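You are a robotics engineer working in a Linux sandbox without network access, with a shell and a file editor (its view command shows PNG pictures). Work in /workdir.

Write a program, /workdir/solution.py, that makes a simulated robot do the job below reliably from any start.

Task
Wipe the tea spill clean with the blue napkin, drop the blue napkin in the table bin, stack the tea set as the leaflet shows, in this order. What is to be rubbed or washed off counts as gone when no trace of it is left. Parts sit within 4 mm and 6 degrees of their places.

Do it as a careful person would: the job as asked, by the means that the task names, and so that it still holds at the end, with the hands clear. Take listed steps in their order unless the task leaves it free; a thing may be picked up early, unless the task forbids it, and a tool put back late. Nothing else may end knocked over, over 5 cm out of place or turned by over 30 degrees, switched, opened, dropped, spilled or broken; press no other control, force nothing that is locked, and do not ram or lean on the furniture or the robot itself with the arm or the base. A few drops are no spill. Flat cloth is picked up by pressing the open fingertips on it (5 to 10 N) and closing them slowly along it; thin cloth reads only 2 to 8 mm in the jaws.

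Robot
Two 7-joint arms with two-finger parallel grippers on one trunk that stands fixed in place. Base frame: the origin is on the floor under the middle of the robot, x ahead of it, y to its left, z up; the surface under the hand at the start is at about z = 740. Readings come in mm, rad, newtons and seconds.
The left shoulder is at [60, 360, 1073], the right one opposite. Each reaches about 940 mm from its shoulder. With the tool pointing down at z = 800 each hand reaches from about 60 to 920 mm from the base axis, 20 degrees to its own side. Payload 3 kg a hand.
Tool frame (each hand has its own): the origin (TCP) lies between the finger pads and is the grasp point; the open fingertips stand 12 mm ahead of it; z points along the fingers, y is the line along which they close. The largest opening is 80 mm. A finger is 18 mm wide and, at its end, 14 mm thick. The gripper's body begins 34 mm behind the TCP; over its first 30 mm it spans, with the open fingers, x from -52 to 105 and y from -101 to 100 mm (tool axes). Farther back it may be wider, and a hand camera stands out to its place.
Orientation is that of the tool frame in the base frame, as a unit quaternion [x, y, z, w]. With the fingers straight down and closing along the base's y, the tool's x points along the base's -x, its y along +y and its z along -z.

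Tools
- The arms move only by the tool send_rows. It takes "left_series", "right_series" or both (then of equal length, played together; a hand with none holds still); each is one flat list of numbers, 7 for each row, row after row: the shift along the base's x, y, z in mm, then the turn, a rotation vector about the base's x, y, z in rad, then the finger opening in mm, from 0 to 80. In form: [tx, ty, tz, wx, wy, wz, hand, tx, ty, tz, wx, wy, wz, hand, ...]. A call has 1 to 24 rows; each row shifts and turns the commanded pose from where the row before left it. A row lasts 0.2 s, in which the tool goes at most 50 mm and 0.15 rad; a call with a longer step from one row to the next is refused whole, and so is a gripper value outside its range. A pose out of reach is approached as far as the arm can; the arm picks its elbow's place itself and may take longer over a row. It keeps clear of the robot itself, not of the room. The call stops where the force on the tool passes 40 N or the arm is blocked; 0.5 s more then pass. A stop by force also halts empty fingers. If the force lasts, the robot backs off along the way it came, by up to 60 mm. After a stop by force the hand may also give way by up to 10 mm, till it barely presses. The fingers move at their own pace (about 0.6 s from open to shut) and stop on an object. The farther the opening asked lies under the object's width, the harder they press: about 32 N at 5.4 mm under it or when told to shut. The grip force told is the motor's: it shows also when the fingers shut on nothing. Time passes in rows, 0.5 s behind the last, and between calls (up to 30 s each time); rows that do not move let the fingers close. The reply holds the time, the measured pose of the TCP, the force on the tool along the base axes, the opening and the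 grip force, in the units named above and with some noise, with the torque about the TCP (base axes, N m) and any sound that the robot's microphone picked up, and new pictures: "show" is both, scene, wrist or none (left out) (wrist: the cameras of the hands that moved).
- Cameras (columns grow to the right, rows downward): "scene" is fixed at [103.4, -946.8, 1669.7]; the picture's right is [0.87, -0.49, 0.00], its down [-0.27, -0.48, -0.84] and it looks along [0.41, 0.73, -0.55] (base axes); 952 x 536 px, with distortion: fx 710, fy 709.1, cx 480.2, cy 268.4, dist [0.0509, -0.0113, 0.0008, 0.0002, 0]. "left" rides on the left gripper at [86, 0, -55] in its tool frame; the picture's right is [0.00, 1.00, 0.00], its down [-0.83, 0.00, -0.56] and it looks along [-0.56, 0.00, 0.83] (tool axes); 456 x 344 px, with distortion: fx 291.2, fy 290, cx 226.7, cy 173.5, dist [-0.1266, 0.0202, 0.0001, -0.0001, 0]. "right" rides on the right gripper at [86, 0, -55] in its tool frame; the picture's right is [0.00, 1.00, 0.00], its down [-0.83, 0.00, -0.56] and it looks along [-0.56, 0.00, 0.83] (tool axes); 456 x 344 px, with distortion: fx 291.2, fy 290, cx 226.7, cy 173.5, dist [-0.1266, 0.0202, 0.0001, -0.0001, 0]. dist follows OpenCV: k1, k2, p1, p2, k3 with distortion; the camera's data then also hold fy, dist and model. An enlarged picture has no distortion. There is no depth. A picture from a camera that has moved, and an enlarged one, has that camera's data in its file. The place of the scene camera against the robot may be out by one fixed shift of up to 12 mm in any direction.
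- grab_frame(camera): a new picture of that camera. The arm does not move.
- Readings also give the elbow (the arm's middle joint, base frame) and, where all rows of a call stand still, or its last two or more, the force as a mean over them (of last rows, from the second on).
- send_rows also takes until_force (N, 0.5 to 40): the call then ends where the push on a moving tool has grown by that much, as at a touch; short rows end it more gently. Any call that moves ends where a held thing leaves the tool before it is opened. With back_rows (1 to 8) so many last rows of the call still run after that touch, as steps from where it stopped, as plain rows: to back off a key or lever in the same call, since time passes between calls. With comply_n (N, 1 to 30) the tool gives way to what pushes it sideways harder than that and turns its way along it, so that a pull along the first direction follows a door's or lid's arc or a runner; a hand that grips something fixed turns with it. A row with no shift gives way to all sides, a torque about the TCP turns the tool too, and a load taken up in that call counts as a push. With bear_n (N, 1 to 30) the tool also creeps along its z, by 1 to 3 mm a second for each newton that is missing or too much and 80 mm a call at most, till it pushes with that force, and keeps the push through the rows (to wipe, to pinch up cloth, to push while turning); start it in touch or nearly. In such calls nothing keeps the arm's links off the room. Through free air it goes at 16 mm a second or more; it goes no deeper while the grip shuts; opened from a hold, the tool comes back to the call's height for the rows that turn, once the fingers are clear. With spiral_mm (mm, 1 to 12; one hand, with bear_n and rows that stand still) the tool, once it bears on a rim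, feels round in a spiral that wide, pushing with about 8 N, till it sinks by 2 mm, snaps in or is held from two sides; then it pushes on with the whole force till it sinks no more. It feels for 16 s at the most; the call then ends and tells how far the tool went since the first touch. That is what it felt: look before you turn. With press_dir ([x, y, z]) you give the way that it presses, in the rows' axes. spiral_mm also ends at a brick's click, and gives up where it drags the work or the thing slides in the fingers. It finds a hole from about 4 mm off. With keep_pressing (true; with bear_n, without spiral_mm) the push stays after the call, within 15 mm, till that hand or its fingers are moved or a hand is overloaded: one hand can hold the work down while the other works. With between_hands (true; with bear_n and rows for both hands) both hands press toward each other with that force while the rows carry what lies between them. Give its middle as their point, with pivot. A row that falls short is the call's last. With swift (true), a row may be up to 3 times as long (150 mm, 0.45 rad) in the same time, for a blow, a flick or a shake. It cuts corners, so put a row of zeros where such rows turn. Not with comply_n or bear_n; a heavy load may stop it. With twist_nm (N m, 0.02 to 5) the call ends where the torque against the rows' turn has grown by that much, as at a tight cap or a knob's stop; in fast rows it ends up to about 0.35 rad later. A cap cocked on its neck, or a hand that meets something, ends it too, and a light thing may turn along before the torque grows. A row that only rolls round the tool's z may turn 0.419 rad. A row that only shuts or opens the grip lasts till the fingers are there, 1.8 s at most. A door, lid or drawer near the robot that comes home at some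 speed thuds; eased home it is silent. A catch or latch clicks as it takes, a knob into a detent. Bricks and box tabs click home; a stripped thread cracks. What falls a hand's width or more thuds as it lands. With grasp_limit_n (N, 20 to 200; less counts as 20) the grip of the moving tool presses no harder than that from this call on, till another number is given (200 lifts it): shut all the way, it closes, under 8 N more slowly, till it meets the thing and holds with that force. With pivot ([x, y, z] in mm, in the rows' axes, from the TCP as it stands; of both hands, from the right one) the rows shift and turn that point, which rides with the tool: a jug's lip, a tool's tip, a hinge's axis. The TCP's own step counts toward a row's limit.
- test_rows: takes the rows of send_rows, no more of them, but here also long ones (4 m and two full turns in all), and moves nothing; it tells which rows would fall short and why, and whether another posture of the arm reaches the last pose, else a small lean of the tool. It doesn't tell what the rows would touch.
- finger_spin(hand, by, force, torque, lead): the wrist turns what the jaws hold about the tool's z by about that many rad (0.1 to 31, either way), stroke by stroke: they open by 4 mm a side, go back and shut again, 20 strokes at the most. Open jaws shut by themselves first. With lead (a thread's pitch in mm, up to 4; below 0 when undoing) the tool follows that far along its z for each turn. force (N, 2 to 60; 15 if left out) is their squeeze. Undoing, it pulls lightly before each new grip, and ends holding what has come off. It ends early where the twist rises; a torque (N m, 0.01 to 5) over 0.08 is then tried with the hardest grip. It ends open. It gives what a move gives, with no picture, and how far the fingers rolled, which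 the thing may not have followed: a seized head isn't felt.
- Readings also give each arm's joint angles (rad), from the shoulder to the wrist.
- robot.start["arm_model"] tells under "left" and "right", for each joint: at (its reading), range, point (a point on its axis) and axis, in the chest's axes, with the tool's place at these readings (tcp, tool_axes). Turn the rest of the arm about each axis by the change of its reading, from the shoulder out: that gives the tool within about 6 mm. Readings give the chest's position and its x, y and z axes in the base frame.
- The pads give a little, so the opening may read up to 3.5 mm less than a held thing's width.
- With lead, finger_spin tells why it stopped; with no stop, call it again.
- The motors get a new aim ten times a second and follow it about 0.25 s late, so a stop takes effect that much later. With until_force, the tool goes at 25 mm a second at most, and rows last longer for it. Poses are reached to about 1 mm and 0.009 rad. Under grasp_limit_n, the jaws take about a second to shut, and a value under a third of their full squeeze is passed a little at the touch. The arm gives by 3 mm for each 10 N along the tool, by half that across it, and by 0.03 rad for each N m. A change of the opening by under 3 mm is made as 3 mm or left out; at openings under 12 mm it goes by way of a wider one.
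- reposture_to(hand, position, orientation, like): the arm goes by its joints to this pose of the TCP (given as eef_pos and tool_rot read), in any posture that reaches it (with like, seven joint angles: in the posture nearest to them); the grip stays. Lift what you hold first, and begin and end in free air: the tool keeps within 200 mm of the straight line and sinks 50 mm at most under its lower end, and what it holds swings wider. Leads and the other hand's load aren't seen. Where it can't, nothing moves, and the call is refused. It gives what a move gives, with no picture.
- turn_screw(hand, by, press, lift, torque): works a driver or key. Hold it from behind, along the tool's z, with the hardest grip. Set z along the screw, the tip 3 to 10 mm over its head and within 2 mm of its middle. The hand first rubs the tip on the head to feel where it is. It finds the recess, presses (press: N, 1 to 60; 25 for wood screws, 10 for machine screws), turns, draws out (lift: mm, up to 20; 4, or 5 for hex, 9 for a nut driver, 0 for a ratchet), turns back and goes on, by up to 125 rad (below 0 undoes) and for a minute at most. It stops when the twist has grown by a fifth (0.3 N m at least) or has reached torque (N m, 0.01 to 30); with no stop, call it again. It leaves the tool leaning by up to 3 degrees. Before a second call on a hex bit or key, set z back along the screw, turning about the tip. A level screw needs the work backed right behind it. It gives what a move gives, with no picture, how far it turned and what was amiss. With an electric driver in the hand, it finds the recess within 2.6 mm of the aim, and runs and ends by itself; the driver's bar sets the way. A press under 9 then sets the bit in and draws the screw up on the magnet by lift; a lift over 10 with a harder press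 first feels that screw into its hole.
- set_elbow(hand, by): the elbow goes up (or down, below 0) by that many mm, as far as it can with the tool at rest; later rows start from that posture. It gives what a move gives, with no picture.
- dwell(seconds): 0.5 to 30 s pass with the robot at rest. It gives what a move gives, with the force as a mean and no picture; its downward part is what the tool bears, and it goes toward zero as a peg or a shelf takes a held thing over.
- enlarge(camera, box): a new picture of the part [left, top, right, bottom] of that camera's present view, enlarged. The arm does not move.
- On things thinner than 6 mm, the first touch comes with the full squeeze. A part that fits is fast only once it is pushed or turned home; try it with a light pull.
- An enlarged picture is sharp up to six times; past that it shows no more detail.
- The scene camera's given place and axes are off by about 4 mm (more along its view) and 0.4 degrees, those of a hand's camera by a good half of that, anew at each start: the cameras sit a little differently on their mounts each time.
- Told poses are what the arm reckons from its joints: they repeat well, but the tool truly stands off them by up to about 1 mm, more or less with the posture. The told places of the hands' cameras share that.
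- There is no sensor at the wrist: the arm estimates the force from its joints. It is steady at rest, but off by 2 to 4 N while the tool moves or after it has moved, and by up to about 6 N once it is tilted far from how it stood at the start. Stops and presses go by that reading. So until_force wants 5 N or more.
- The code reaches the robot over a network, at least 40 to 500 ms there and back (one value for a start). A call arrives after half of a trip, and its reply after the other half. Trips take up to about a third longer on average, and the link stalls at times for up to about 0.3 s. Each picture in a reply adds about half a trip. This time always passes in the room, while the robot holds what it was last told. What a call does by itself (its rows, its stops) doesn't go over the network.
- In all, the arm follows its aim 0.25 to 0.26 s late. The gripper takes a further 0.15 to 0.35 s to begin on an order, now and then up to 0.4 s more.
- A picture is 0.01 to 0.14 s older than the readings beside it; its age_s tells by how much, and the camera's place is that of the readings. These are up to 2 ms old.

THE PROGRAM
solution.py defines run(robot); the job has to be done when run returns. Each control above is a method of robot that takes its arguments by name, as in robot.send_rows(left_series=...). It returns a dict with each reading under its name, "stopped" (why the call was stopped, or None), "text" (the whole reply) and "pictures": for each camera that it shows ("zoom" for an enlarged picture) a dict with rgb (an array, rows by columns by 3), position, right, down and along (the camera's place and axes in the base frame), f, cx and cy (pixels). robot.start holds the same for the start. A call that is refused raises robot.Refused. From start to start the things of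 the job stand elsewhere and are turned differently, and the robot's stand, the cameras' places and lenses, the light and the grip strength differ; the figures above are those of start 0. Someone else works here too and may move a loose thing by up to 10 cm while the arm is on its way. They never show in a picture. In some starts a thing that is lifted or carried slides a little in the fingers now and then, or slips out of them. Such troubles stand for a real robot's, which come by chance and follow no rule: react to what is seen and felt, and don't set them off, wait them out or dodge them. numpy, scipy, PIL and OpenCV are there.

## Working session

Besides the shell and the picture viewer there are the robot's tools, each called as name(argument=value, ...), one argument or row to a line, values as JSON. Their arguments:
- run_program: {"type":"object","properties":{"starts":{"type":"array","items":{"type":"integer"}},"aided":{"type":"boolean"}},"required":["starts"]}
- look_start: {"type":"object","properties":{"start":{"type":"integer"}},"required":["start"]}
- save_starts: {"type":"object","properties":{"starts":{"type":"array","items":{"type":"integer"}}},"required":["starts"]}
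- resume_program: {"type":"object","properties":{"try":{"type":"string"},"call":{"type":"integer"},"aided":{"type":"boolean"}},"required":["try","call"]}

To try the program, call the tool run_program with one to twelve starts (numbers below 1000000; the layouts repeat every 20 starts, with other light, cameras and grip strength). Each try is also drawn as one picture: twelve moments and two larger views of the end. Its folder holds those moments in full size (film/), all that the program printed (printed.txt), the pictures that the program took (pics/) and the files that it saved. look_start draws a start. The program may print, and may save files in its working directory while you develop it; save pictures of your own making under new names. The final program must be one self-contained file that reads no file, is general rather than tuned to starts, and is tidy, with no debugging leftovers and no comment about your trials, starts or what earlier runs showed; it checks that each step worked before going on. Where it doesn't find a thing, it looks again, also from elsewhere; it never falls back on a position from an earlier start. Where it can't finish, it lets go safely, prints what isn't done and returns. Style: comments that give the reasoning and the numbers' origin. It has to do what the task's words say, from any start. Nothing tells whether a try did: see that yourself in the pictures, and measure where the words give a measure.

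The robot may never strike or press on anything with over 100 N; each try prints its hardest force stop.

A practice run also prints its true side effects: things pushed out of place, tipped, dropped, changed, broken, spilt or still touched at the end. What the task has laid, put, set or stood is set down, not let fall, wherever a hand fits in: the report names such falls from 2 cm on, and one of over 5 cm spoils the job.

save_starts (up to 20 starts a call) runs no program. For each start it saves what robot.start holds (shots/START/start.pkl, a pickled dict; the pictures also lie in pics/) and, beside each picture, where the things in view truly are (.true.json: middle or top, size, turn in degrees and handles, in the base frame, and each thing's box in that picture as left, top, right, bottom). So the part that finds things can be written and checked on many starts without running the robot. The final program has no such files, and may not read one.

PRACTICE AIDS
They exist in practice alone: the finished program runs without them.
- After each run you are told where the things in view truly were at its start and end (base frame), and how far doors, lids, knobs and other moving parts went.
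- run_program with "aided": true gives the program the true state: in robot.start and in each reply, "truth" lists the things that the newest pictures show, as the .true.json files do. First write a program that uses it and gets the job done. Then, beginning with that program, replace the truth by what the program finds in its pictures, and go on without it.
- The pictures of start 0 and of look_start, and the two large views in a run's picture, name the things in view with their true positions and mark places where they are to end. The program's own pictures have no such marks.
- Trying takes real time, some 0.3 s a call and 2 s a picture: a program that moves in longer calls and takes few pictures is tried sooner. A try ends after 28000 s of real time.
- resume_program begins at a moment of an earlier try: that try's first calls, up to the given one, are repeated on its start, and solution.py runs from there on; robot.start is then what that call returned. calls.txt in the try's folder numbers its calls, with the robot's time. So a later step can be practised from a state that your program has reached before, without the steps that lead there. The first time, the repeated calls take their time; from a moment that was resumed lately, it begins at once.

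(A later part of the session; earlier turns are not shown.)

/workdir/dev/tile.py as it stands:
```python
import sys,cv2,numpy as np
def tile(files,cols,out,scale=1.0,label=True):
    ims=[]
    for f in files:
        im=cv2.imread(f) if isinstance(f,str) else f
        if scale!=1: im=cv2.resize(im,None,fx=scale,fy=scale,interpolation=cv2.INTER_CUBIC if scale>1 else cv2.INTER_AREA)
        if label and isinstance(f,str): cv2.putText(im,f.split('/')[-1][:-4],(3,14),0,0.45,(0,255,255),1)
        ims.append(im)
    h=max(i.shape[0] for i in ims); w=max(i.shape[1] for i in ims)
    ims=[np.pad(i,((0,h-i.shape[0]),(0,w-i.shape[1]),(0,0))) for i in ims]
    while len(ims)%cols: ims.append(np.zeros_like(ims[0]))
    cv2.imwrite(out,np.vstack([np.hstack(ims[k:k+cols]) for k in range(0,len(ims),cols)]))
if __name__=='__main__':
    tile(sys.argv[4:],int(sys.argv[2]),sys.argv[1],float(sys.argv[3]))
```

View /workdir/tmp/a.png

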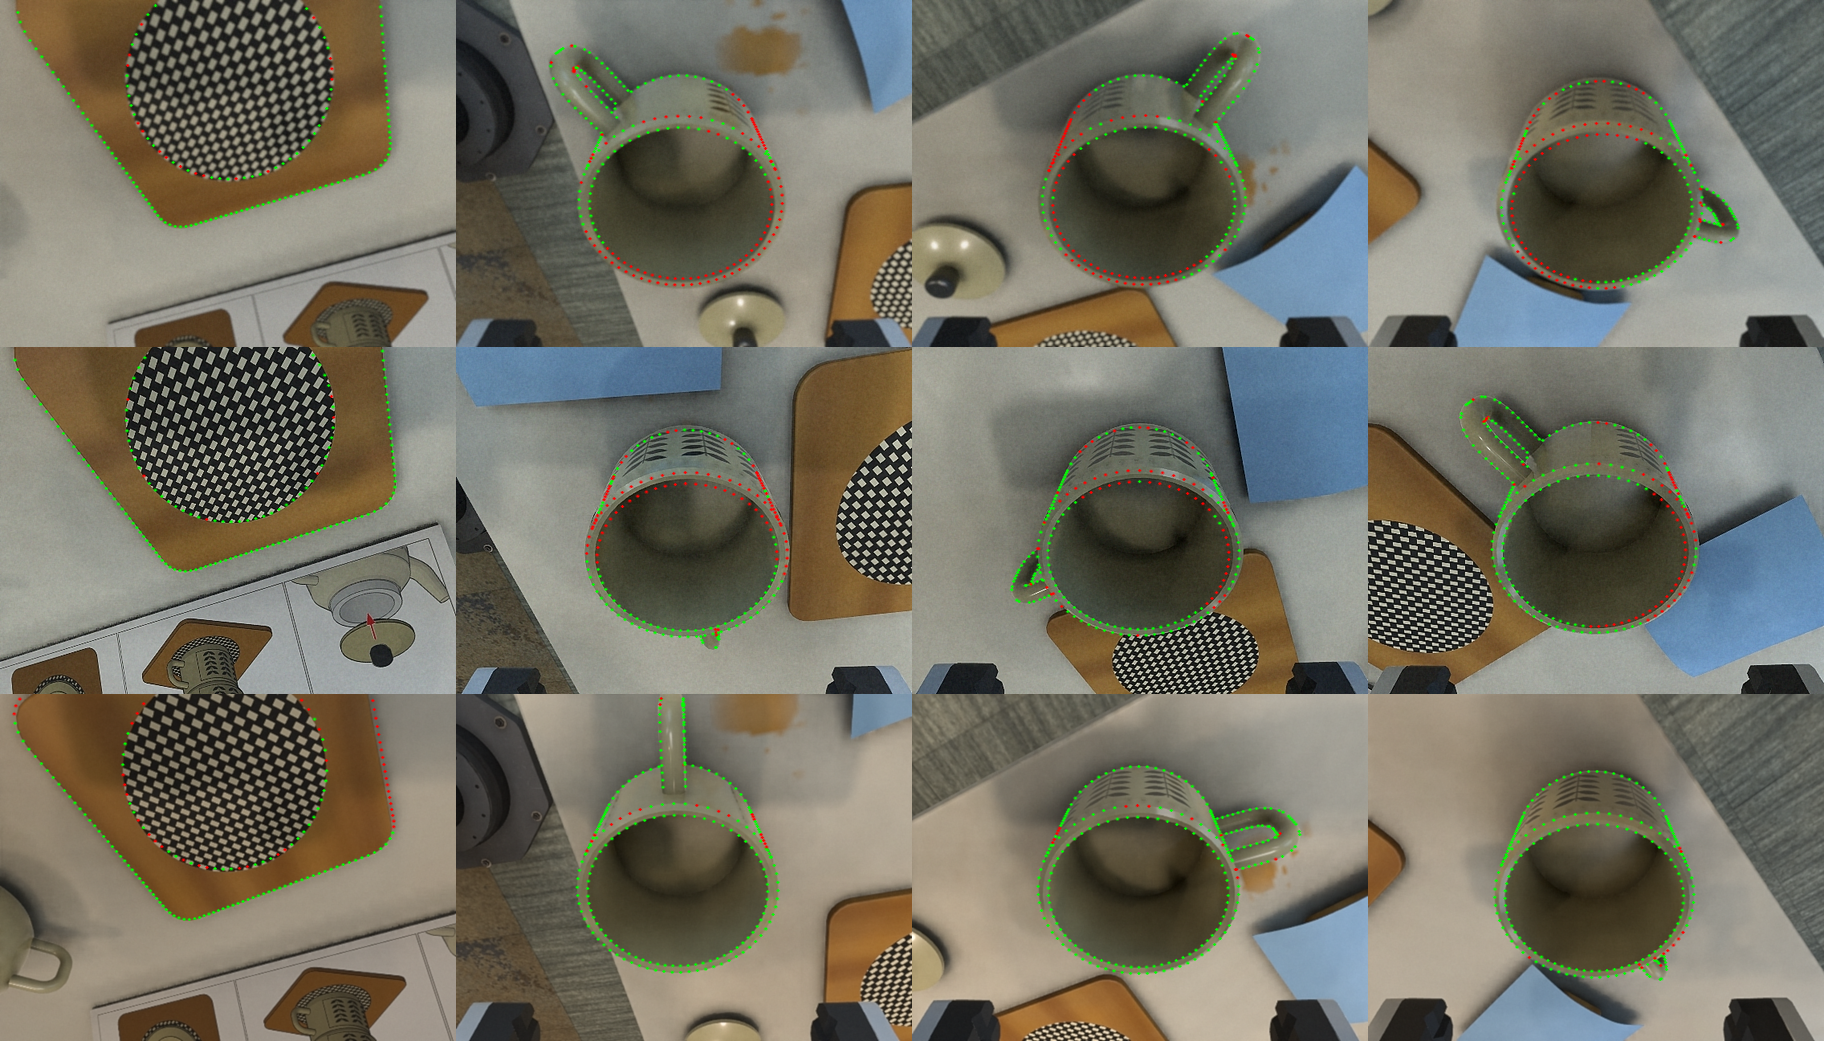

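```bash
cd /workdir && ls -la . dev tmp && cat dev/p1_shapes.py
```

```text
.:
total 40
drwxr-xr-x  8 agent agent 4096 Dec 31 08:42 .
drwxr-xr-x 22 root  root  4096 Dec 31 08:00 ..
drwxr-xr-x  3 agent agent 4096 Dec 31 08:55 dev
drwxr-xr-x  2 agent agent 4096 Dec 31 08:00 pics
drwxr-xr-x 30 agent agent 4096 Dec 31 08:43 runs
drwxr-xr-x 22 agent agent 4096 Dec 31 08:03 shots
-rw-r--r--  1 agent agent 1288 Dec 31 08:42 solution.py
drwxr-xr-x  3 agent agent 4096 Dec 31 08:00 start0
drwxr-xr-x  2 agent agent 4096 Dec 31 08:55 tmp

dev:
total 56
drwxr-xr-x 3 agent agent  4096 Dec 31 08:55 .
drwxr-xr-x 8 agent agent  4096 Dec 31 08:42 ..
drwxr-xr-x 2 agent agent  4096 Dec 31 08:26 __pycache__
-rw-r--r-- 1 agent agent  1716 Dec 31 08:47 off.py
-rw-r--r-- 1 agent agent 10492 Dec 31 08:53 p1_shapes.py
-rw-r--r-- 1 agent agent 10074 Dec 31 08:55 p2_vision.py
-rw-r--r-- 1 agent agent  1387 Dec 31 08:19 prof.py
-rw-r--r-- 1 agent agent   798 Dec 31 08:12 tile.py
-rw-r--r-- 1 agent agent   293 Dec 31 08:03 truth.py
-rw-r--r-- 1 agent agent  3827 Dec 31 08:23 xlib.py

tmp:
total 20020
drwxr-xr-x 2 agent agent    4096 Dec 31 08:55 .
drwxr-xr-x 8 agent agent    4096 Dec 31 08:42 ..
-rw-r--r-- 1 agent agent 2958109 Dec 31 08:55 a.png
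-rw-r--r-- 1 agent agent  834807 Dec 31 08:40 b.png
-rw-r--r-- 1 agent agent 1106460 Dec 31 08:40 c.png
-rw-r--r-- 1 agent agent     690 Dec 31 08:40 g.py
-rw-r--r-- 1 agent agent 3096650 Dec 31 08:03 sc0.png
-rw-r--r-- 1 agent agent 3196356 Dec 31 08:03 sc1.png
-rw-r--r-- 1 agent agent 2959649 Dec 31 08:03 sc2.png
-rw-r--r-- 1 agent agent 3187941 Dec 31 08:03 sc3.png
-rw-r--r-- 1 agent agent 3109993 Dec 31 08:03 sc4.png
-rw-r--r-- 1 agent agent    3643 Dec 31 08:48 shape.py
-rw-r--r-- 1 agent agent    1478 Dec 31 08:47 t1.py
-rw-r--r-- 1 agent agent     647 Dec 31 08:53 t2.py
-rw-r--r-- 1 agent agent     524 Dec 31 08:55 t3.py
from itertools import combinations, product

import cv2
import numpy as np
from scipy import ndimage
from scipy.optimize import least_squares
from scipy.spatial import cKDTree
from scipy.spatial.transform import Rotation

TABLE = 740.0  # height of the table top, from the task sheet
UP = np.array([0.0, 0.0, 1.0])
DEG = np.pi / 180


class Trouble(Exception):
    """A step did not go as planned. It may be worth another attempt."""


# ---------------------------------------------------------------- geometry

def turn(vector):
    return Rotation.from_rotvec(vector).as_matrix()


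def turn_of(matrix):
    return Rotation.from_matrix(matrix).as_rotvec()


def heading(angle):
    """The level unit vector(s) at that angle from the x axis."""
    return np.stack([np.cos(angle), np.sin(angle), np.zeros_like(angle)], -1)


def bearing(vector):
    return np.arctan2(vector[1], vector[0])


def wrap(angle, period=2 * np.pi):
    return (angle + period / 2) % period - period / 2


def norm(vectors):
    return np.linalg.norm(vectors, axis=-1)


def unit(vectors):
    return vectors / np.maximum(norm(vectors), 1e-9)[..., None]


def along(line, step):
    """Points about `step` apart on a polyline, and the segment that each lies on."""
    points, segments = [], []
    for a, b in zip(line[:-1], line[1:]):
        count = max(1, round(norm(b - a) / step))
        points += [a + (b - a) * (k + 0.5) / count for k in range(count)]
        segments += [b - a] * count
    return np.array(points), np.array(segments)


def circle(radius, z):
    """Points and tangents of a level circle round the z axis."""
    angles = np.linspace(0, 2 * np.pi, 64 if radius > 15 else 24, endpoint=False)
    return radius * heading(angles) + z * UP, heading(angles + np.pi / 2)


# ------------------------------------------------------------------ shapes
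# A shape stands on z = 0 of its own frame. It tells which edges show from a viewpoint (to fit
# it to a picture), how deep a point lies in it (what it hides) and its skin (what to keep off).

class Turned:
    """A body of revolution, with tubes in its x-z plane for handle (+x) and spout."""

    def __init__(self, profile, mouth=None, tubes=()):
        self.profile = np.array(profile, float)  # (radius, z) from the foot up
        self.mouth = mouth  # inner radius at the top
        self.tubes = [np.array(tube, float) for tube in tubes]  # (x, z, radius)
        self.radius, self.height = self.profile.max(0)
        self.period = 2 * np.pi if tubes else 0  # the turn after which it looks the same
        self.beads = np.vstack([along(tube, 4)[0] for tube in self.tubes] + [np.zeros((0, 3))])
        self.centres = np.insert(self.beads[:, :2], 1, 0, axis=1)
        self.skin = np.vstack(
            [circle(r, z)[0][::2] for r, z in [*along(self.profile, 12)[0], self.profile[-1]]]
            + [self.centres + self.beads[:, 2:] * side for side in np.r_[np.eye(3), -np.eye(3)]])
        top, widest = self.profile[-1], self.profile[self.profile[:, 0] == self.radius][-1]
        self.rings = [top, (mouth, self.height) if mouth else widest]  # whole from above

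    def depth(self, points):
        z = points[..., 2]
        wall = np.interp(z, self.profile[:, 1], self.profile[:, 0]) - norm(points[..., :2])
        depth = np.minimum(wall, np.minimum(z, self.height - z))
        if self.tubes:
            near = abs(points[..., 1]) < self.beads[:, 2].max()
            inside = self.beads[:, 2] - norm(points[near][:, None] - self.centres)
            depth[near] = np.maximum(depth[near], inside.max(1))
        return depth

    def edges(self, eye):
        found = [circle(self.mouth, self.height)] if self.mouth else []
        slopes = unit(np.diff(np.vstack([(0, 0), self.profile, (0, self.height)]), axis=0))
        for corner, below, above in zip(self.profile, slopes[:-1], slopes[1:]):
            # A sharp convex corner always shows, a blunt one only where it is the outline.
            points, tangents = circle(*corner)
            outward, sight = np.cross(tangents, UP), eye - points
            faces = [((s[1] * outward - s[0] * UP) * sight).sum(1) > 0 for s in (below, above)]
            bend = wrap(bearing(above) - bearing(below))
            shown = (bend > 60 * DEG) | (bend > 0) & (faces[0] != faces[1])
            found.append((points[shown], tangents[shown]))
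        # The outline of each cone of the wall: where its normal is square to the line of sight.
        (r, z), (dr, dz) = (a.T for a in along(self.profile, 3))
        cosine = (r + (eye[2] - z) * dr / np.maximum(dz, 1e-6)) / max(norm(eye[:2]), 1e-6)
        shown = abs(cosine) < 1
        for side in (-1, 1):
            outward = heading(bearing(eye) + side * np.arccos(cosine[shown]))
            found.append((outward * r[shown, None] + UP * z[shown, None],
                          unit(outward * dr[shown, None] + UP * dz[shown, None])))
            for tube in self.tubes:
                beads, steps = along(tube, 2.5)
                centres, tangents = (np.insert(a[:, :2], 1, 0, axis=1) for a in (beads, steps))
                across = unit(np.cross(tangents, eye - centres))
                found.append((centres + side * beads[:, 2:] * across, unit(tangents)))
        return tuple(np.vstack(part) for part in zip(*found))


class Slab:
    """A plate with rounded corners. With `sag`, its top arches down to both y sides."""

    def __init__(self, length, width, height, corner, sag=0.0, disc=None):
        self.half = np.array([length, width]) / 2
        self.height, self.corner, self.sag = height, corner, sag
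        self.radius = norm(self.half - corner) + corner
        self.period = np.pi / 2 if length == width else np.pi
        self.rings = [(disc, height)] if disc else []
        ways = heading((np.arange(4)[:, None] + np.linspace(0.01, 0.99, 4)).ravel() * np.pi / 2)
        corners = np.sign(ways[:, :2]) * (self.half - corner) + corner * ways[:, :2]
        flat, steps = along(np.vstack([corners, corners[0]]), 4)
        self.outline = self.on_top(flat)
        self.tangents = unit(self.on_top(flat + 0.01 * steps) - self.outline)
        self.skin = np.vstack([self.on_top(flat[::2] * share) for share in (1, 0.6, 0.2)])

    def top(self, y):
        return self.height - self.sag * (y / self.half[1]) ** 2

    def on_top(self, flat):
        return np.c_[flat, self.top(flat[:, 1])]

    def depth(self, points):
        beyond = abs(points[..., :2]) - (self.half - self.corner)
        side = self.corner - norm(np.maximum(beyond, 0)) - np.minimum(beyond.max(-1), 0)
        z = points[..., 2]
        return np.minimum(side, np.minimum(z, self.top(points[..., 1]) - z))

    def edges(self, eye):
        found = [(self.outline, self.tangents)] + [circle(*ring) for ring in self.rings]
        return tuple(np.vstack(part) for part in zip(*found))


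def handle(root, reach, low, high, bend=12.0, radius=4.2):
    """The centre line of a C-shaped handle."""
    arc = [(reach - bend + bend * np.sin(a), bend - bend * np.cos(a))
           for a in np.linspace(0, np.pi / 2, 4)]
    line = [(root, high), *[(x, high - z) for x, z in arc],
            *[(x, low + z) for x, z in arc[::-1]], (root, low)]
    return [(x, z, radius) for x, z in line]


# The things' own dimensions in mm, measured on close-up pictures of them.
SHAPES = {
    "trivet": Slab(158, 158, 7, corner=16, disc=54),
    "cup": Turned([(35, 0), (40.7, 12), (40.6, 66)], 36.5, [handle(41, 68.5, 16, 52)]),
    "teapot": Turned([(30, 0), (34, 3), (34, 8), (40, 8), (46.7, 17), (47.7, 34), (45.6, 50.5),
                      (32, 68.5), (31.7, 74)], 27.6,
                     [handle(47, 74.3, 20.6, 55.3), [(-47, 32, 9), (-63.7, 39, 8), (-77.5, 68, 4.7)]]),
    "strainer": Turned([(21, 0), (26.6, 6.8), (26.6, 52), (30.8, 52), (30.8, 62)], 24.2),
    "lid": Turned([(19, 0), (22.5, 3), (22.5, 8.5), (32, 8.5), (32, 11), (7, 18), (8.5, 20.4),
                   (8.5, 30.7), (6, 33)]),
    "bin": Turned([(84, 0), (88, 100)]),
    "napkin": Slab(110, 105.5, 24.5, corner=1, sag=14.5),  # as it lies draped over its block
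    "block": Slab(80, 45, 21, corner=3),
}


class Thing:
    """A shape at a place: `pos` is the middle of its foot, `rot` its axes in the base frame."""

    def __init__(self, name, pos, rot=np.eye(3)):
        self.name, self.shape = name, SHAPES[name]
        self.pos, self.rot = np.array(pos, float), rot

    @property
    def yaw(self):
        return bearing(self.rot[:, 0])

    @property
    def tilt(self):
        return np.arccos(min(1.0, self.rot[2, 2]))

    @property
    def skin(self):
        return self.to_base(self.shape.skin)

    def to_base(self, points):
        return points @ self.rot.T + self.pos

    def to_own(self, points):
        return (points - self.pos) @ self.rot

    def moved(self, shift=(0, 0, 0), spin=(0, 0, 0)):
        return Thing(self.name, self.pos + shift, turn(spin) @ self.rot)

    def hides(self, points, eye, margin=-0.4):
        """Whether it, grown by `margin`, stands between each point and the eye.

        The default shrinks it a little, so that it does not hide its own outline.
        """
        points, eye = self.to_own(points), self.to_own(eye)
        middle = self.shape.height / 2 * UP
        size = norm(self.shape.skin - middle).max() + abs(margin)
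        rays = unit(eye - points)
        nearest = ((middle - points) * rays).sum(1)
        close = norm(points + rays * np.maximum(nearest, 0)[:, None] - middle) < size
        steps = np.maximum(nearest[close, None] + np.arange(-size, size, 3.0), 0)
        hidden = np.zeros(len(points), bool)
        hidden[close] = (self.shape.depth(
            points[close, None] + rays[close, None] * steps[..., None]) > -margin).any(1)
        return hidden


def gripper_boxes(opening):
    """The gripper as boxes (low and high corner, tool frame); the first four are the fingers.

    Sizes are from the task sheet, split up after a side view of the gripper.
    """
    w = opening / 2
    return np.array([
        [(-9, w, -9), (9, w + 14, 12)], [(-9, -w - 14, -9), (9, -w, 12)],
        [(-11, w + 7, -34), (11, w + 26, -9)], [(-11, -w - 26, -34), (11, -w - 7, -9)],
        [(-19, -101, -60), (19, 101, -34)],  # palm
        [(-32, -104, -110), (32, 104, -60)],
        [(68, -18, -90), (110, 18, -42)],  # camera
        [(-53, -15, -88), (-26, 15, -34)],  # fitting opposite the camera
        [(-60, -60, -300), (60, 60, -110)],  # wrist
    ], float)
```

```bash
cd /workdir && cat dev/p2_vision.py dev/off.py dev/xlib.py && cat solution.py
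```

```text
# ---------------------------------------------------------------- pictures

def sample(image, uv):
    """The image's values at pixel places given in an array of any shape (..., 2)."""
    flat = uv.reshape(-1, 2).astype(np.float32)
    rows = np.pad(flat, ((0, 1024 - len(flat) % 1024), (0, 0))).reshape(-1, 1024, 2)
    values = cv2.remap(image, rows, None, cv2.INTER_LINEAR, borderMode=cv2.BORDER_CONSTANT)
    return values.reshape(-1, *image.shape[2:])[:len(flat)].reshape(uv.shape[:-1] + image.shape[2:])


class Camera:
    """A hand camera at one moment.

    `mount` is the shift and turn (camera axes) by which it sits off its told pose. All pictures
    of a hand share that array, so calibrating it corrects the earlier pictures too.
    """

    def __init__(self, data, mount):
        self.told_axes = np.array([data["right"], data["down"], data["along"]]).T
        self.told_eye = np.array(data["position"])
        self.focal = np.array([data["f"], data.get("fy", data["f"])])
        self.centre = np.array([data["cx"], data["cy"]]) - 0.5  # told from the pixel's corner
        self.dist = np.array(data.get("dist", np.zeros(5)), float)
        self.size = np.array(data["rgb"].shape[1::-1])
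        self.mount = mount

    @property
    def axes(self):
        return self.told_axes @ turn(self.mount[3:])

    @property
    def eye(self):
        return self.told_eye + self.told_axes @ self.mount[:3]

    def project(self, points):
        local = (points - self.eye) @ self.axes
        x, y = (np.clip(local[..., k] / np.maximum(local[..., 2], 1e-3), -1.5, 1.5) for k in (0, 1))
        k1, k2, p1, p2, k3 = self.dist
        r2 = x * x + y * y
        gain = 1 + r2 * (k1 + r2 * (k2 + r2 * k3)) + 2 * (p1 * y + p2 * x)
        return np.stack([x * gain + p2 * r2, y * gain + p1 * r2], -1) * self.focal + self.centre

    def rays(self, uv):
        plain = cv2.undistortPoints(((uv - self.centre) / self.focal)[:, None], np.eye(3), self.dist)
        return unit(np.c_[plain[:, 0], np.ones(len(uv))] @ self.axes.T)

    def pixels_per_mm(self, point):
        return self.focal[0] / max((point - self.eye) @ self.axes[:, 2], 30.0)


class View(Camera):
    """A picture. Its channels are logarithms (brightness, red against green, yellow against
    blue), in which exposure and colour cast are mere offsets that edges do not feel."""

    def __init__(self, data, mount, tcp, tool, opening):
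        super().__init__(data, mount)
        self.rgb = np.ascontiguousarray(data["rgb"])
        red, green, blue = np.log(self.rgb.astype(np.float32) + 20).transpose(2, 0, 1)
        self.tones = np.dstack([(red + green + blue) / 3, red - green, (red + green) / 2 - blue])
        # Colour counts double: the glaze differs from the table in tint more than in brightness.
        smooth = cv2.GaussianBlur(self.tones * np.float32([1, 2, 2]), (0, 0), 0.9)
        self.slopes = [cv2.Sobel(smooth, -1, 1 - k, k, scale=1 / 8) for k in (0, 1)]
        # Most of any picture is smooth, so its median slope tells the grain.
        self.grain = max(2.5 * np.median(norm(np.dstack(self.slopes))), 0.008)
        fingers = np.zeros(self.rgb.shape[:2], np.uint8)
        for box in gripper_boxes(opening)[:4]:
            corners = self.project(np.array(list(product(*box.T))) @ tool.T + tcp)
            cv2.fillConvexPoly(fingers, cv2.convexHull(np.int32(corners)), 1)
        self.clear = np.float32(ndimage.binary_erosion(fingers == 0, iterations=4))

    def shows(self, points):
        return sample(self.clear, self.project(points)) > 0.5

    def edge_at(self, uv, normals):
        """The slope across the normals, and how like an edge that is: 1 for a clear edge,
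        -1 for one that crosses it, 0 on average in plain or patterned places."""
        gx, gy = (sample(slope, uv) for slope in self.slopes)
        nx, ny = normals[..., :1], normals[..., 1:]
        across, lengthwise = ((gx * nx + gy * ny) ** 2).sum(-1), ((gx * ny - gy * nx) ** 2).sum(-1)
        likeness = (across - lengthwise) / (across + lengthwise + self.grain ** 2)
        return np.sqrt(across), likeness * sample(self.clear, uv)

    def trace(self, points, tangents):
        """Where edge points fall in the picture, and their normals there."""
        uv = self.project(points)
        return uv, unit(self.project(points + 0.1 * tangents) - uv)[..., ::-1] * (1, -1)

    def outline(self, thing, others=()):
        """The thing's edge points and tangents that should show here, in the base frame."""
        points, tangents = thing.shape.edges(thing.to_own(self.eye))
        points, tangents = thing.to_base(points), tangents @ thing.rot.T
        shown = self.shows(points)
        for body in [thing, *(other for other in others if other.name != thing.name)]:
            shown[shown] = ~body.hides(points[shown], self.eye)
        return points[shown], tangents[shown]

    def match(self, thing, others, reach):
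        """Pair the thing's edge points with the picture's edges within `reach` mm.

        Gives the points (own frame), normals, edge pixels and weights (0: no edge there).
        """
        points, tangents = self.outline(thing, others)
        uv, normals = self.trace(points, tangents)
        span = max(reach * self.pixels_per_mm(thing.pos), 1.5)
        steps = np.arange(-np.ceil(2 * span) - 1, np.ceil(2 * span) + 2) / 2
        slope, likeness = self.edge_at(uv[:, None] + steps[:, None] * normals[:, None],
                                       normals[:, None])
        before, here, after = slope[:, :-2], slope[:, 1:-1], slope[:, 2:]
        weight = np.where((here >= before) & (here > after) & (likeness[:, 1:-1] > 0.35),
                          likeness[:, 1:-1], 0)
        offset = steps[1:-1] + 0.25 * (after - before) / np.maximum(2 * here - before - after, 1e-9)
        merit = weight * np.sqrt(here) * np.exp(-(steps[1:-1] / span) ** 2)
        best = np.arange(len(uv)), merit.argmax(1)
        offset = np.where(weight[best] > 0, offset[best], 0)
        return thing.to_own(points), normals, uv + offset[:, None] * normals, weight[best]


# ------------------------------------------------- fitting shapes to pictures

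# How far a fit may shift (mm) and turn (rad) a thing, as standard deviations in base axes.
STANDING = np.array([10, 10, 0, 0, 0, 0.3])
LOOSE = np.array([4, 4, 3, 0.08, 0.08, 0.15])
MOUNT = np.array([2.5, 2.5, 3.5, 0.004, 0.004, 0.004])  # the task sheet's mounting error


def slide(thing, views, others, span, step):
    """The thing shifted, by up to `span` mm each way, to where its edges show best."""
    shifts = np.array([(x, y, 0.0) for x, y in product(np.arange(-span, span + 0.01, step), repeat=2)])
    score = -1e-3 * norm(shifts)
    for view in views:
        points, tangents = (a[::2] for a in view.outline(thing, others))
        normals = view.trace(points, tangents)[1]
        score += view.edge_at(view.project(points + shifts[:, None]), normals)[1].sum(1)
    return thing.moved(shifts[score.argmax()])


def swivel(thing, views, others, span, step=3 * DEG):
    """The thing turned about its axis, by up to `span` each way, to where its edges show best."""
    def score(candidate):
        # An edge that should show and doesn't counts against a turn; a hidden one is neutral.
        return sum((view.edge_at(*view.trace(*view.outline(candidate, others)))[1] - 0.25).sum()
                   for view in views)
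    if not thing.shape.period:
        return thing
    return max((thing.moved(spin=a * thing.rot[:, 2]) for a in np.arange(-span, span, step)), key=score)


def adjust(things, matches, freedom, mount=None, slack=0.8):
    """Least-squares poses of the things (and the mount, if given) from (index, view, match)."""
    spread = np.array([freedom] * len(things) + [MOUNT * (mount is not None)])
    free = spread > 0
    change = np.zeros_like(spread)
    if mount is not None:
        change[-1] = mount

    def apply(scaled):
        change[free] = scaled * spread[free]
        if mount is not None:
            mount[:] = change[-1]
        return [thing.moved(c[:3], c[3:]) for thing, c in zip(things, change)]

    def misfit(scaled):
        placed = apply(scaled)
        gaps = np.concatenate([
            ((view.project(placed[k].to_base(points)) - edge) * normals).sum(1) * weight
            for k, view, (points, normals, edge, weight) in matches])
        # Gaps beyond `slack` pixels count little (Cauchy loss): shadows and glints are edges too.
        return np.r_[np.sign(gaps) * slack * np.sqrt(np.log1p((gaps / slack) ** 2)), scaled]

    return apply(least_squares(misfit, change[free] / spread[free], max_nfev=20).x)


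def refine(thing, views, others, freedom=STANDING, reaches=(2.0, 1.2, 0.8)):
    """Draw the thing's outline onto the nearby edges, looking less far each round."""
    for reach in reaches:
        thing, = adjust([thing], [(0, v, v.match(thing, others, reach)) for v in views], freedom)
    return thing


def calibrate(things, views):
    """Find the mount of the camera that took these views of standing things.

    Each sighting is first fitted by itself. One place a thing, and the mount, must then explain
    them all; views with the hand turned different ways tell the two apart.
    """
    matches = []
    for (k, thing), view in product(enumerate(things), views):
        if view.shows(thing.skin).mean() > 0.7:
            alone = refine(slide(thing, [view], things, 8, 0.8), [view], things)
            if support(alone, [view], things) > 0.45:
                matches.append((k, view, view.match(alone, things, 1.2)))
    for slack in (10, 2, 0.8):
        things = adjust(things, matches, STANDING, views[0].mount, slack)
    return things


def support(thing, views, others=()):
    """The share of the thing's expected edge points at which the pictures do show an edge.

    Twenty missing points are added, so that a mere glimpse cannot score well.
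    """
    weights = np.concatenate([view.match(thing, others, 0.7)[3] for view in views] + [np.zeros(20)])
    return np.mean(weights > 0)


"""offline helpers"""
import sys,pickle,glob,time
sys.path.insert(0,'/workdir/dev')
from tile import tile
for f in sorted(glob.glob('/workdir/dev/p[0-9]_*.py')): exec(compile(open(f).read(),f,'exec'),globals())
np.set_printoptions(precision=2,suppress=True,linewidth=160)
NAMES={'trivet':'square trivet','cup':'tea cup','teapot':'teapot','strainer':'tea strainer','lid':'teapot lid','bin':'table bin','napkin':'blue napkin','block':'napkin rest'}
def true_thing(n,T):
    t=T.get(NAMES[n])
    if t is None: return None
    c=np.array(t.get('centre',t.get('top')),float)
    if n=='napkin':
        k=np.array(t['own_corners']); yaw=bearing(k[3]+k[2]-k[0]-k[1])
    else: yaw=t['yaw']*DEG+(np.pi/2 if n=='block' else 0)
    c=c+{'cup':-18,'teapot':POT_OFF}.get(n,0)*heading(yaw); c[2]=t['foot_top_z'][0] if 'foot_top_z' in t else 740
    return Thing(n,c,turn(yaw*UP))
POT_OFF=2
def mkview(p,mounts):
    h=p['cam']; s=p['state']
    v=View(p,mounts[h],np.array(s[h+'_eef_pos']),Rotation.from_quat(s[h+'_tool_rot']).as_matrix(),s[h+'_gripper_width'])
    v.tag=p.get('tag'); v.truth=p.get('truth'); v.hand=h; v.state=s
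    return v
def load(run):
    mounts={'left':np.zeros(6),'right':np.zeros(6)}
    P=[pickle.load(open(f,'rb')) for f in sorted(glob.glob(run+'/shot*.pkl'))]
    return [mkview(p,mounts) for p in P if p['cam']!='scene'],mounts
def draw(v,things,others=(),k=1.5):
    im=cv2.resize(v.rgb[...,::-1],None,fx=k,fy=k,interpolation=cv2.INTER_CUBIC)
    for t in things:
        pts,n,e,w=v.match(t,others or things,0.7)
        for q,ww in zip(v.project(t.to_base(pts)),w):
            cv2.circle(im,tuple(np.int32(((q+.5)*k-.5)*16)),14,(0,255,0) if ww>0 else (0,0,255),-1,cv2.LINE_AA,4)
    return im
import numpy as np, cv2, pickle, os
from scipy.spatial.transform import Rotation as Rot
import builtins
def print(*a):
    if os.path.exists('.link'):
        with open('log.txt','a') as f: builtins.print(*a,file=f)
    else: builtins.print(*a)
DOWN=np.diag([-1.,1,-1])
def Rz(a): return Rot.from_rotvec([0,0,a]).as_matrix()
def Ry(a): return Rot.from_rotvec([0,a,0]).as_matrix()
def Rx(a): return Rot.from_rotvec([a,0,0]).as_matrix()
def tool(yaw=0,lean=0,roll=0):
    return Rz(np.radians(yaw))@Ry(-np.radians(lean))@Rx(np.radians(roll))@DOWN
CAMP=np.array([86.,0,-55]); CAMA=np.array([-0.562,0,0.827])
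def project(p,X):
    X=np.atleast_2d(X)-p['position']
    x=X@p['right']/(X@p['along']); y=X@p['down']/(X@p['along'])
    if 'dist' in p:
        k1,k2,p1,p2,k3=p['dist']; r=x*x+y*y; s=1+k1*r+k2*r*r+k3*r**3
        x,y=x*s+2*p1*x*y+p2*(r+2*x*x),y*s+p1*(r+2*y*y)+2*p2*x*y
    return np.c_[p['f']*x+p['cx'],p.get('fy',p['f'])*y+p['cy']]
class X:
    def __init__(s,robot):
        s.r=robot; s.last=robot.start; s.grip={h:(80 if robot.start[h+'_gripper_width']>75 else (0 if robot.start[h+'_grasp_force']>5 else robot.start[h+'_gripper_width'])) for h in('left','right')}; s.shots=[]
        s.T={t['name']:t for t in robot.start.get('truth',[]) or []}
    def pose(s,h): return np.array(s.last[h+'_eef_pos']),Rot.from_quat(s.last[h+'_tool_rot']).as_matrix()
    def rows(s,h,rows,**k):
        s.last=s.r.send_rows(**{h+'_series':[float(v) for r in rows for v in r]},**k); s.grip[h]=rows[-1][6]
        return s.last
    def say(s,h,t=''):
        l=s.last; print(t,'t',l['time'],l[h+'_eef_pos'],'F',l[h+'_contact_force'],'T',l[h+'_ft_torque'],'w',l[h+'_gripper_width'],'g',l[h+'_grasp_force'],(l['stopped'] or '')[:70],[x for x in l['text'].split('\n') if not x.startswith(('left','right','chest','time','stopped'))] or '')
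    def go(s,h,p,R=None,grip=None,step=40,turn=.13,**k):
        p0,R0=s.pose(h); d=np.array(p,float)-p0; w=np.zeros(3) if R is None else Rot.from_matrix(R@R0.T).as_rotvec()
        n=int(max(1,np.ceil(np.linalg.norm(d)/step),np.ceil(np.linalg.norm(w)/turn)))
        g=s.grip[h] if grip is None else grip
        rows=[[*(d/n),*(w/n),g]]*n
        for i in range(0,n,24):
            s.rows(h,rows[i:i+24],**k)
            if s.last['stopped']: break
        return s.last
    def by(s,h,d,**k): return s.go(h,s.pose(h)[0]+d,**k)
    def hand(s,h,g,n=3,**k): return s.rows(h,[[0]*6+[g]]*n,**k)
    def keep(s,r,key,cam,tag):
        for t in r.get('truth',[]) or []: s.T[t['name']]=t
        p=dict(r['pictures'][key]); p['cam']=cam; p['tag']=tag; p['truth']=dict(s.T); p['state']={k:v for k,v in s.last.items() if k not in('pictures','truth','text','arm_model')}
        s.shots.append(p); pickle.dump(p,open('shot%03d.pkl'%(len(s.shots)-1),'wb')); return p
    def grab(s,c,tag=''): return s.keep(s.r.grab_frame(camera=c),c,c,tag)
    def cam(s,c):
        p=dict(s.r.start['pictures'][c]) if c in s.r.start['pictures'] else None
        if c=='scene':
            if p is None:
                p=s.grab('scene'); s.r.start['pictures']['scene']=p
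            return p
        t,R=s.pose(c)
        return dict(position=t+R@CAMP,right=R@[0,1,0],down=R@[-.827,0,-.562],along=R@CAMA,f=291.2,cx=226.7,cy=173.5,dist=[-0.1266, 0.0202,0,0,0])
    def zoom(s,c,X,rad,tag=''):
        p=s.cam(c); u=project(p,X)[0]; r=rad*p['f']/((np.array(X)-p['position'])@p['along'])
        W,H=(952,536) if c=='scene' else (456,344)
        box=[max(0,u[0]-r),max(0,u[1]-r),min(W,u[0]+r),min(H,u[1]+r)]
        return s.keep(s.r.enlarge(camera=c,box=[int(round(b)) for b in box]),'zoom',c,tag)
    def aim(s,h,X,dist,yaw,lean,up=12):
        R=tool(yaw,lean); a=np.radians(34.2-up); ray=R@np.array([-np.sin(a),0,np.cos(a)])
        p=np.array(X)-dist*ray-R@CAMP
        s.go(h,p,R); s.hand(h,s.grip[h],1); return p
import sys; sys.path.insert(0,'/workdir/dev')
from xlib import *
def u(a): return np.array([np.cos(np.radians(a)),np.sin(np.radians(a)),0])
def run(robot):
    x=X(robot); T=x.T
    rng=np.random.default_rng(int(T['teapot']['centre'][0]))
    def axis(n):
        c=np.array(T[n]['centre'])+{'tea cup':-18,'teapot':2}.get(n,0)*u(T[n].get('yaw',0)); return c
    x.go('right',[450,-400,1080],tool())
    for h,s in (('left',1),('right',-1)):
        for p,yaw,lean in (((560,300,1080),0,-5),((680,330,1060),45,-10),((650,60,1060),-45,-10)):
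            x.go(h,[p[0],s*p[1],p[2]],tool(s*yaw,lean)); x.hand(h,80,1); x.say(h,'survey'); x.grab(h,'survey')
        n='tea cup' if s>0 else 'tea strainer'
        L=[(n,-s*100,0),(n,-s*25,0),(n,s*50,0)]+([('square trivet',-25,15),('blue napkin',-20,0)] if s>0 else [('teapot',rng.uniform(-60,90),0),('teapot',rng.uniform(-30,30),20),('teapot lid',rng.uniform(-60,90),0),('square trivet',30,25)])
        for n,yaw,lean in L:
            c=axis(n); R=tool(yaw,lean); p=c+[0,0,100 if n!='square trivet' else 170]
            x.go(h,p,R); x.hand(h,80,1); x.say(h,n+str(p.round()))
            x.zoom(h,c,{'tea cup':80,'teapot':90,'tea strainer':50,'teapot lid':45,'blue napkin':80,'square trivet':115}[n],n)
        x.go(h,[450,s*400,1080],tool())
```

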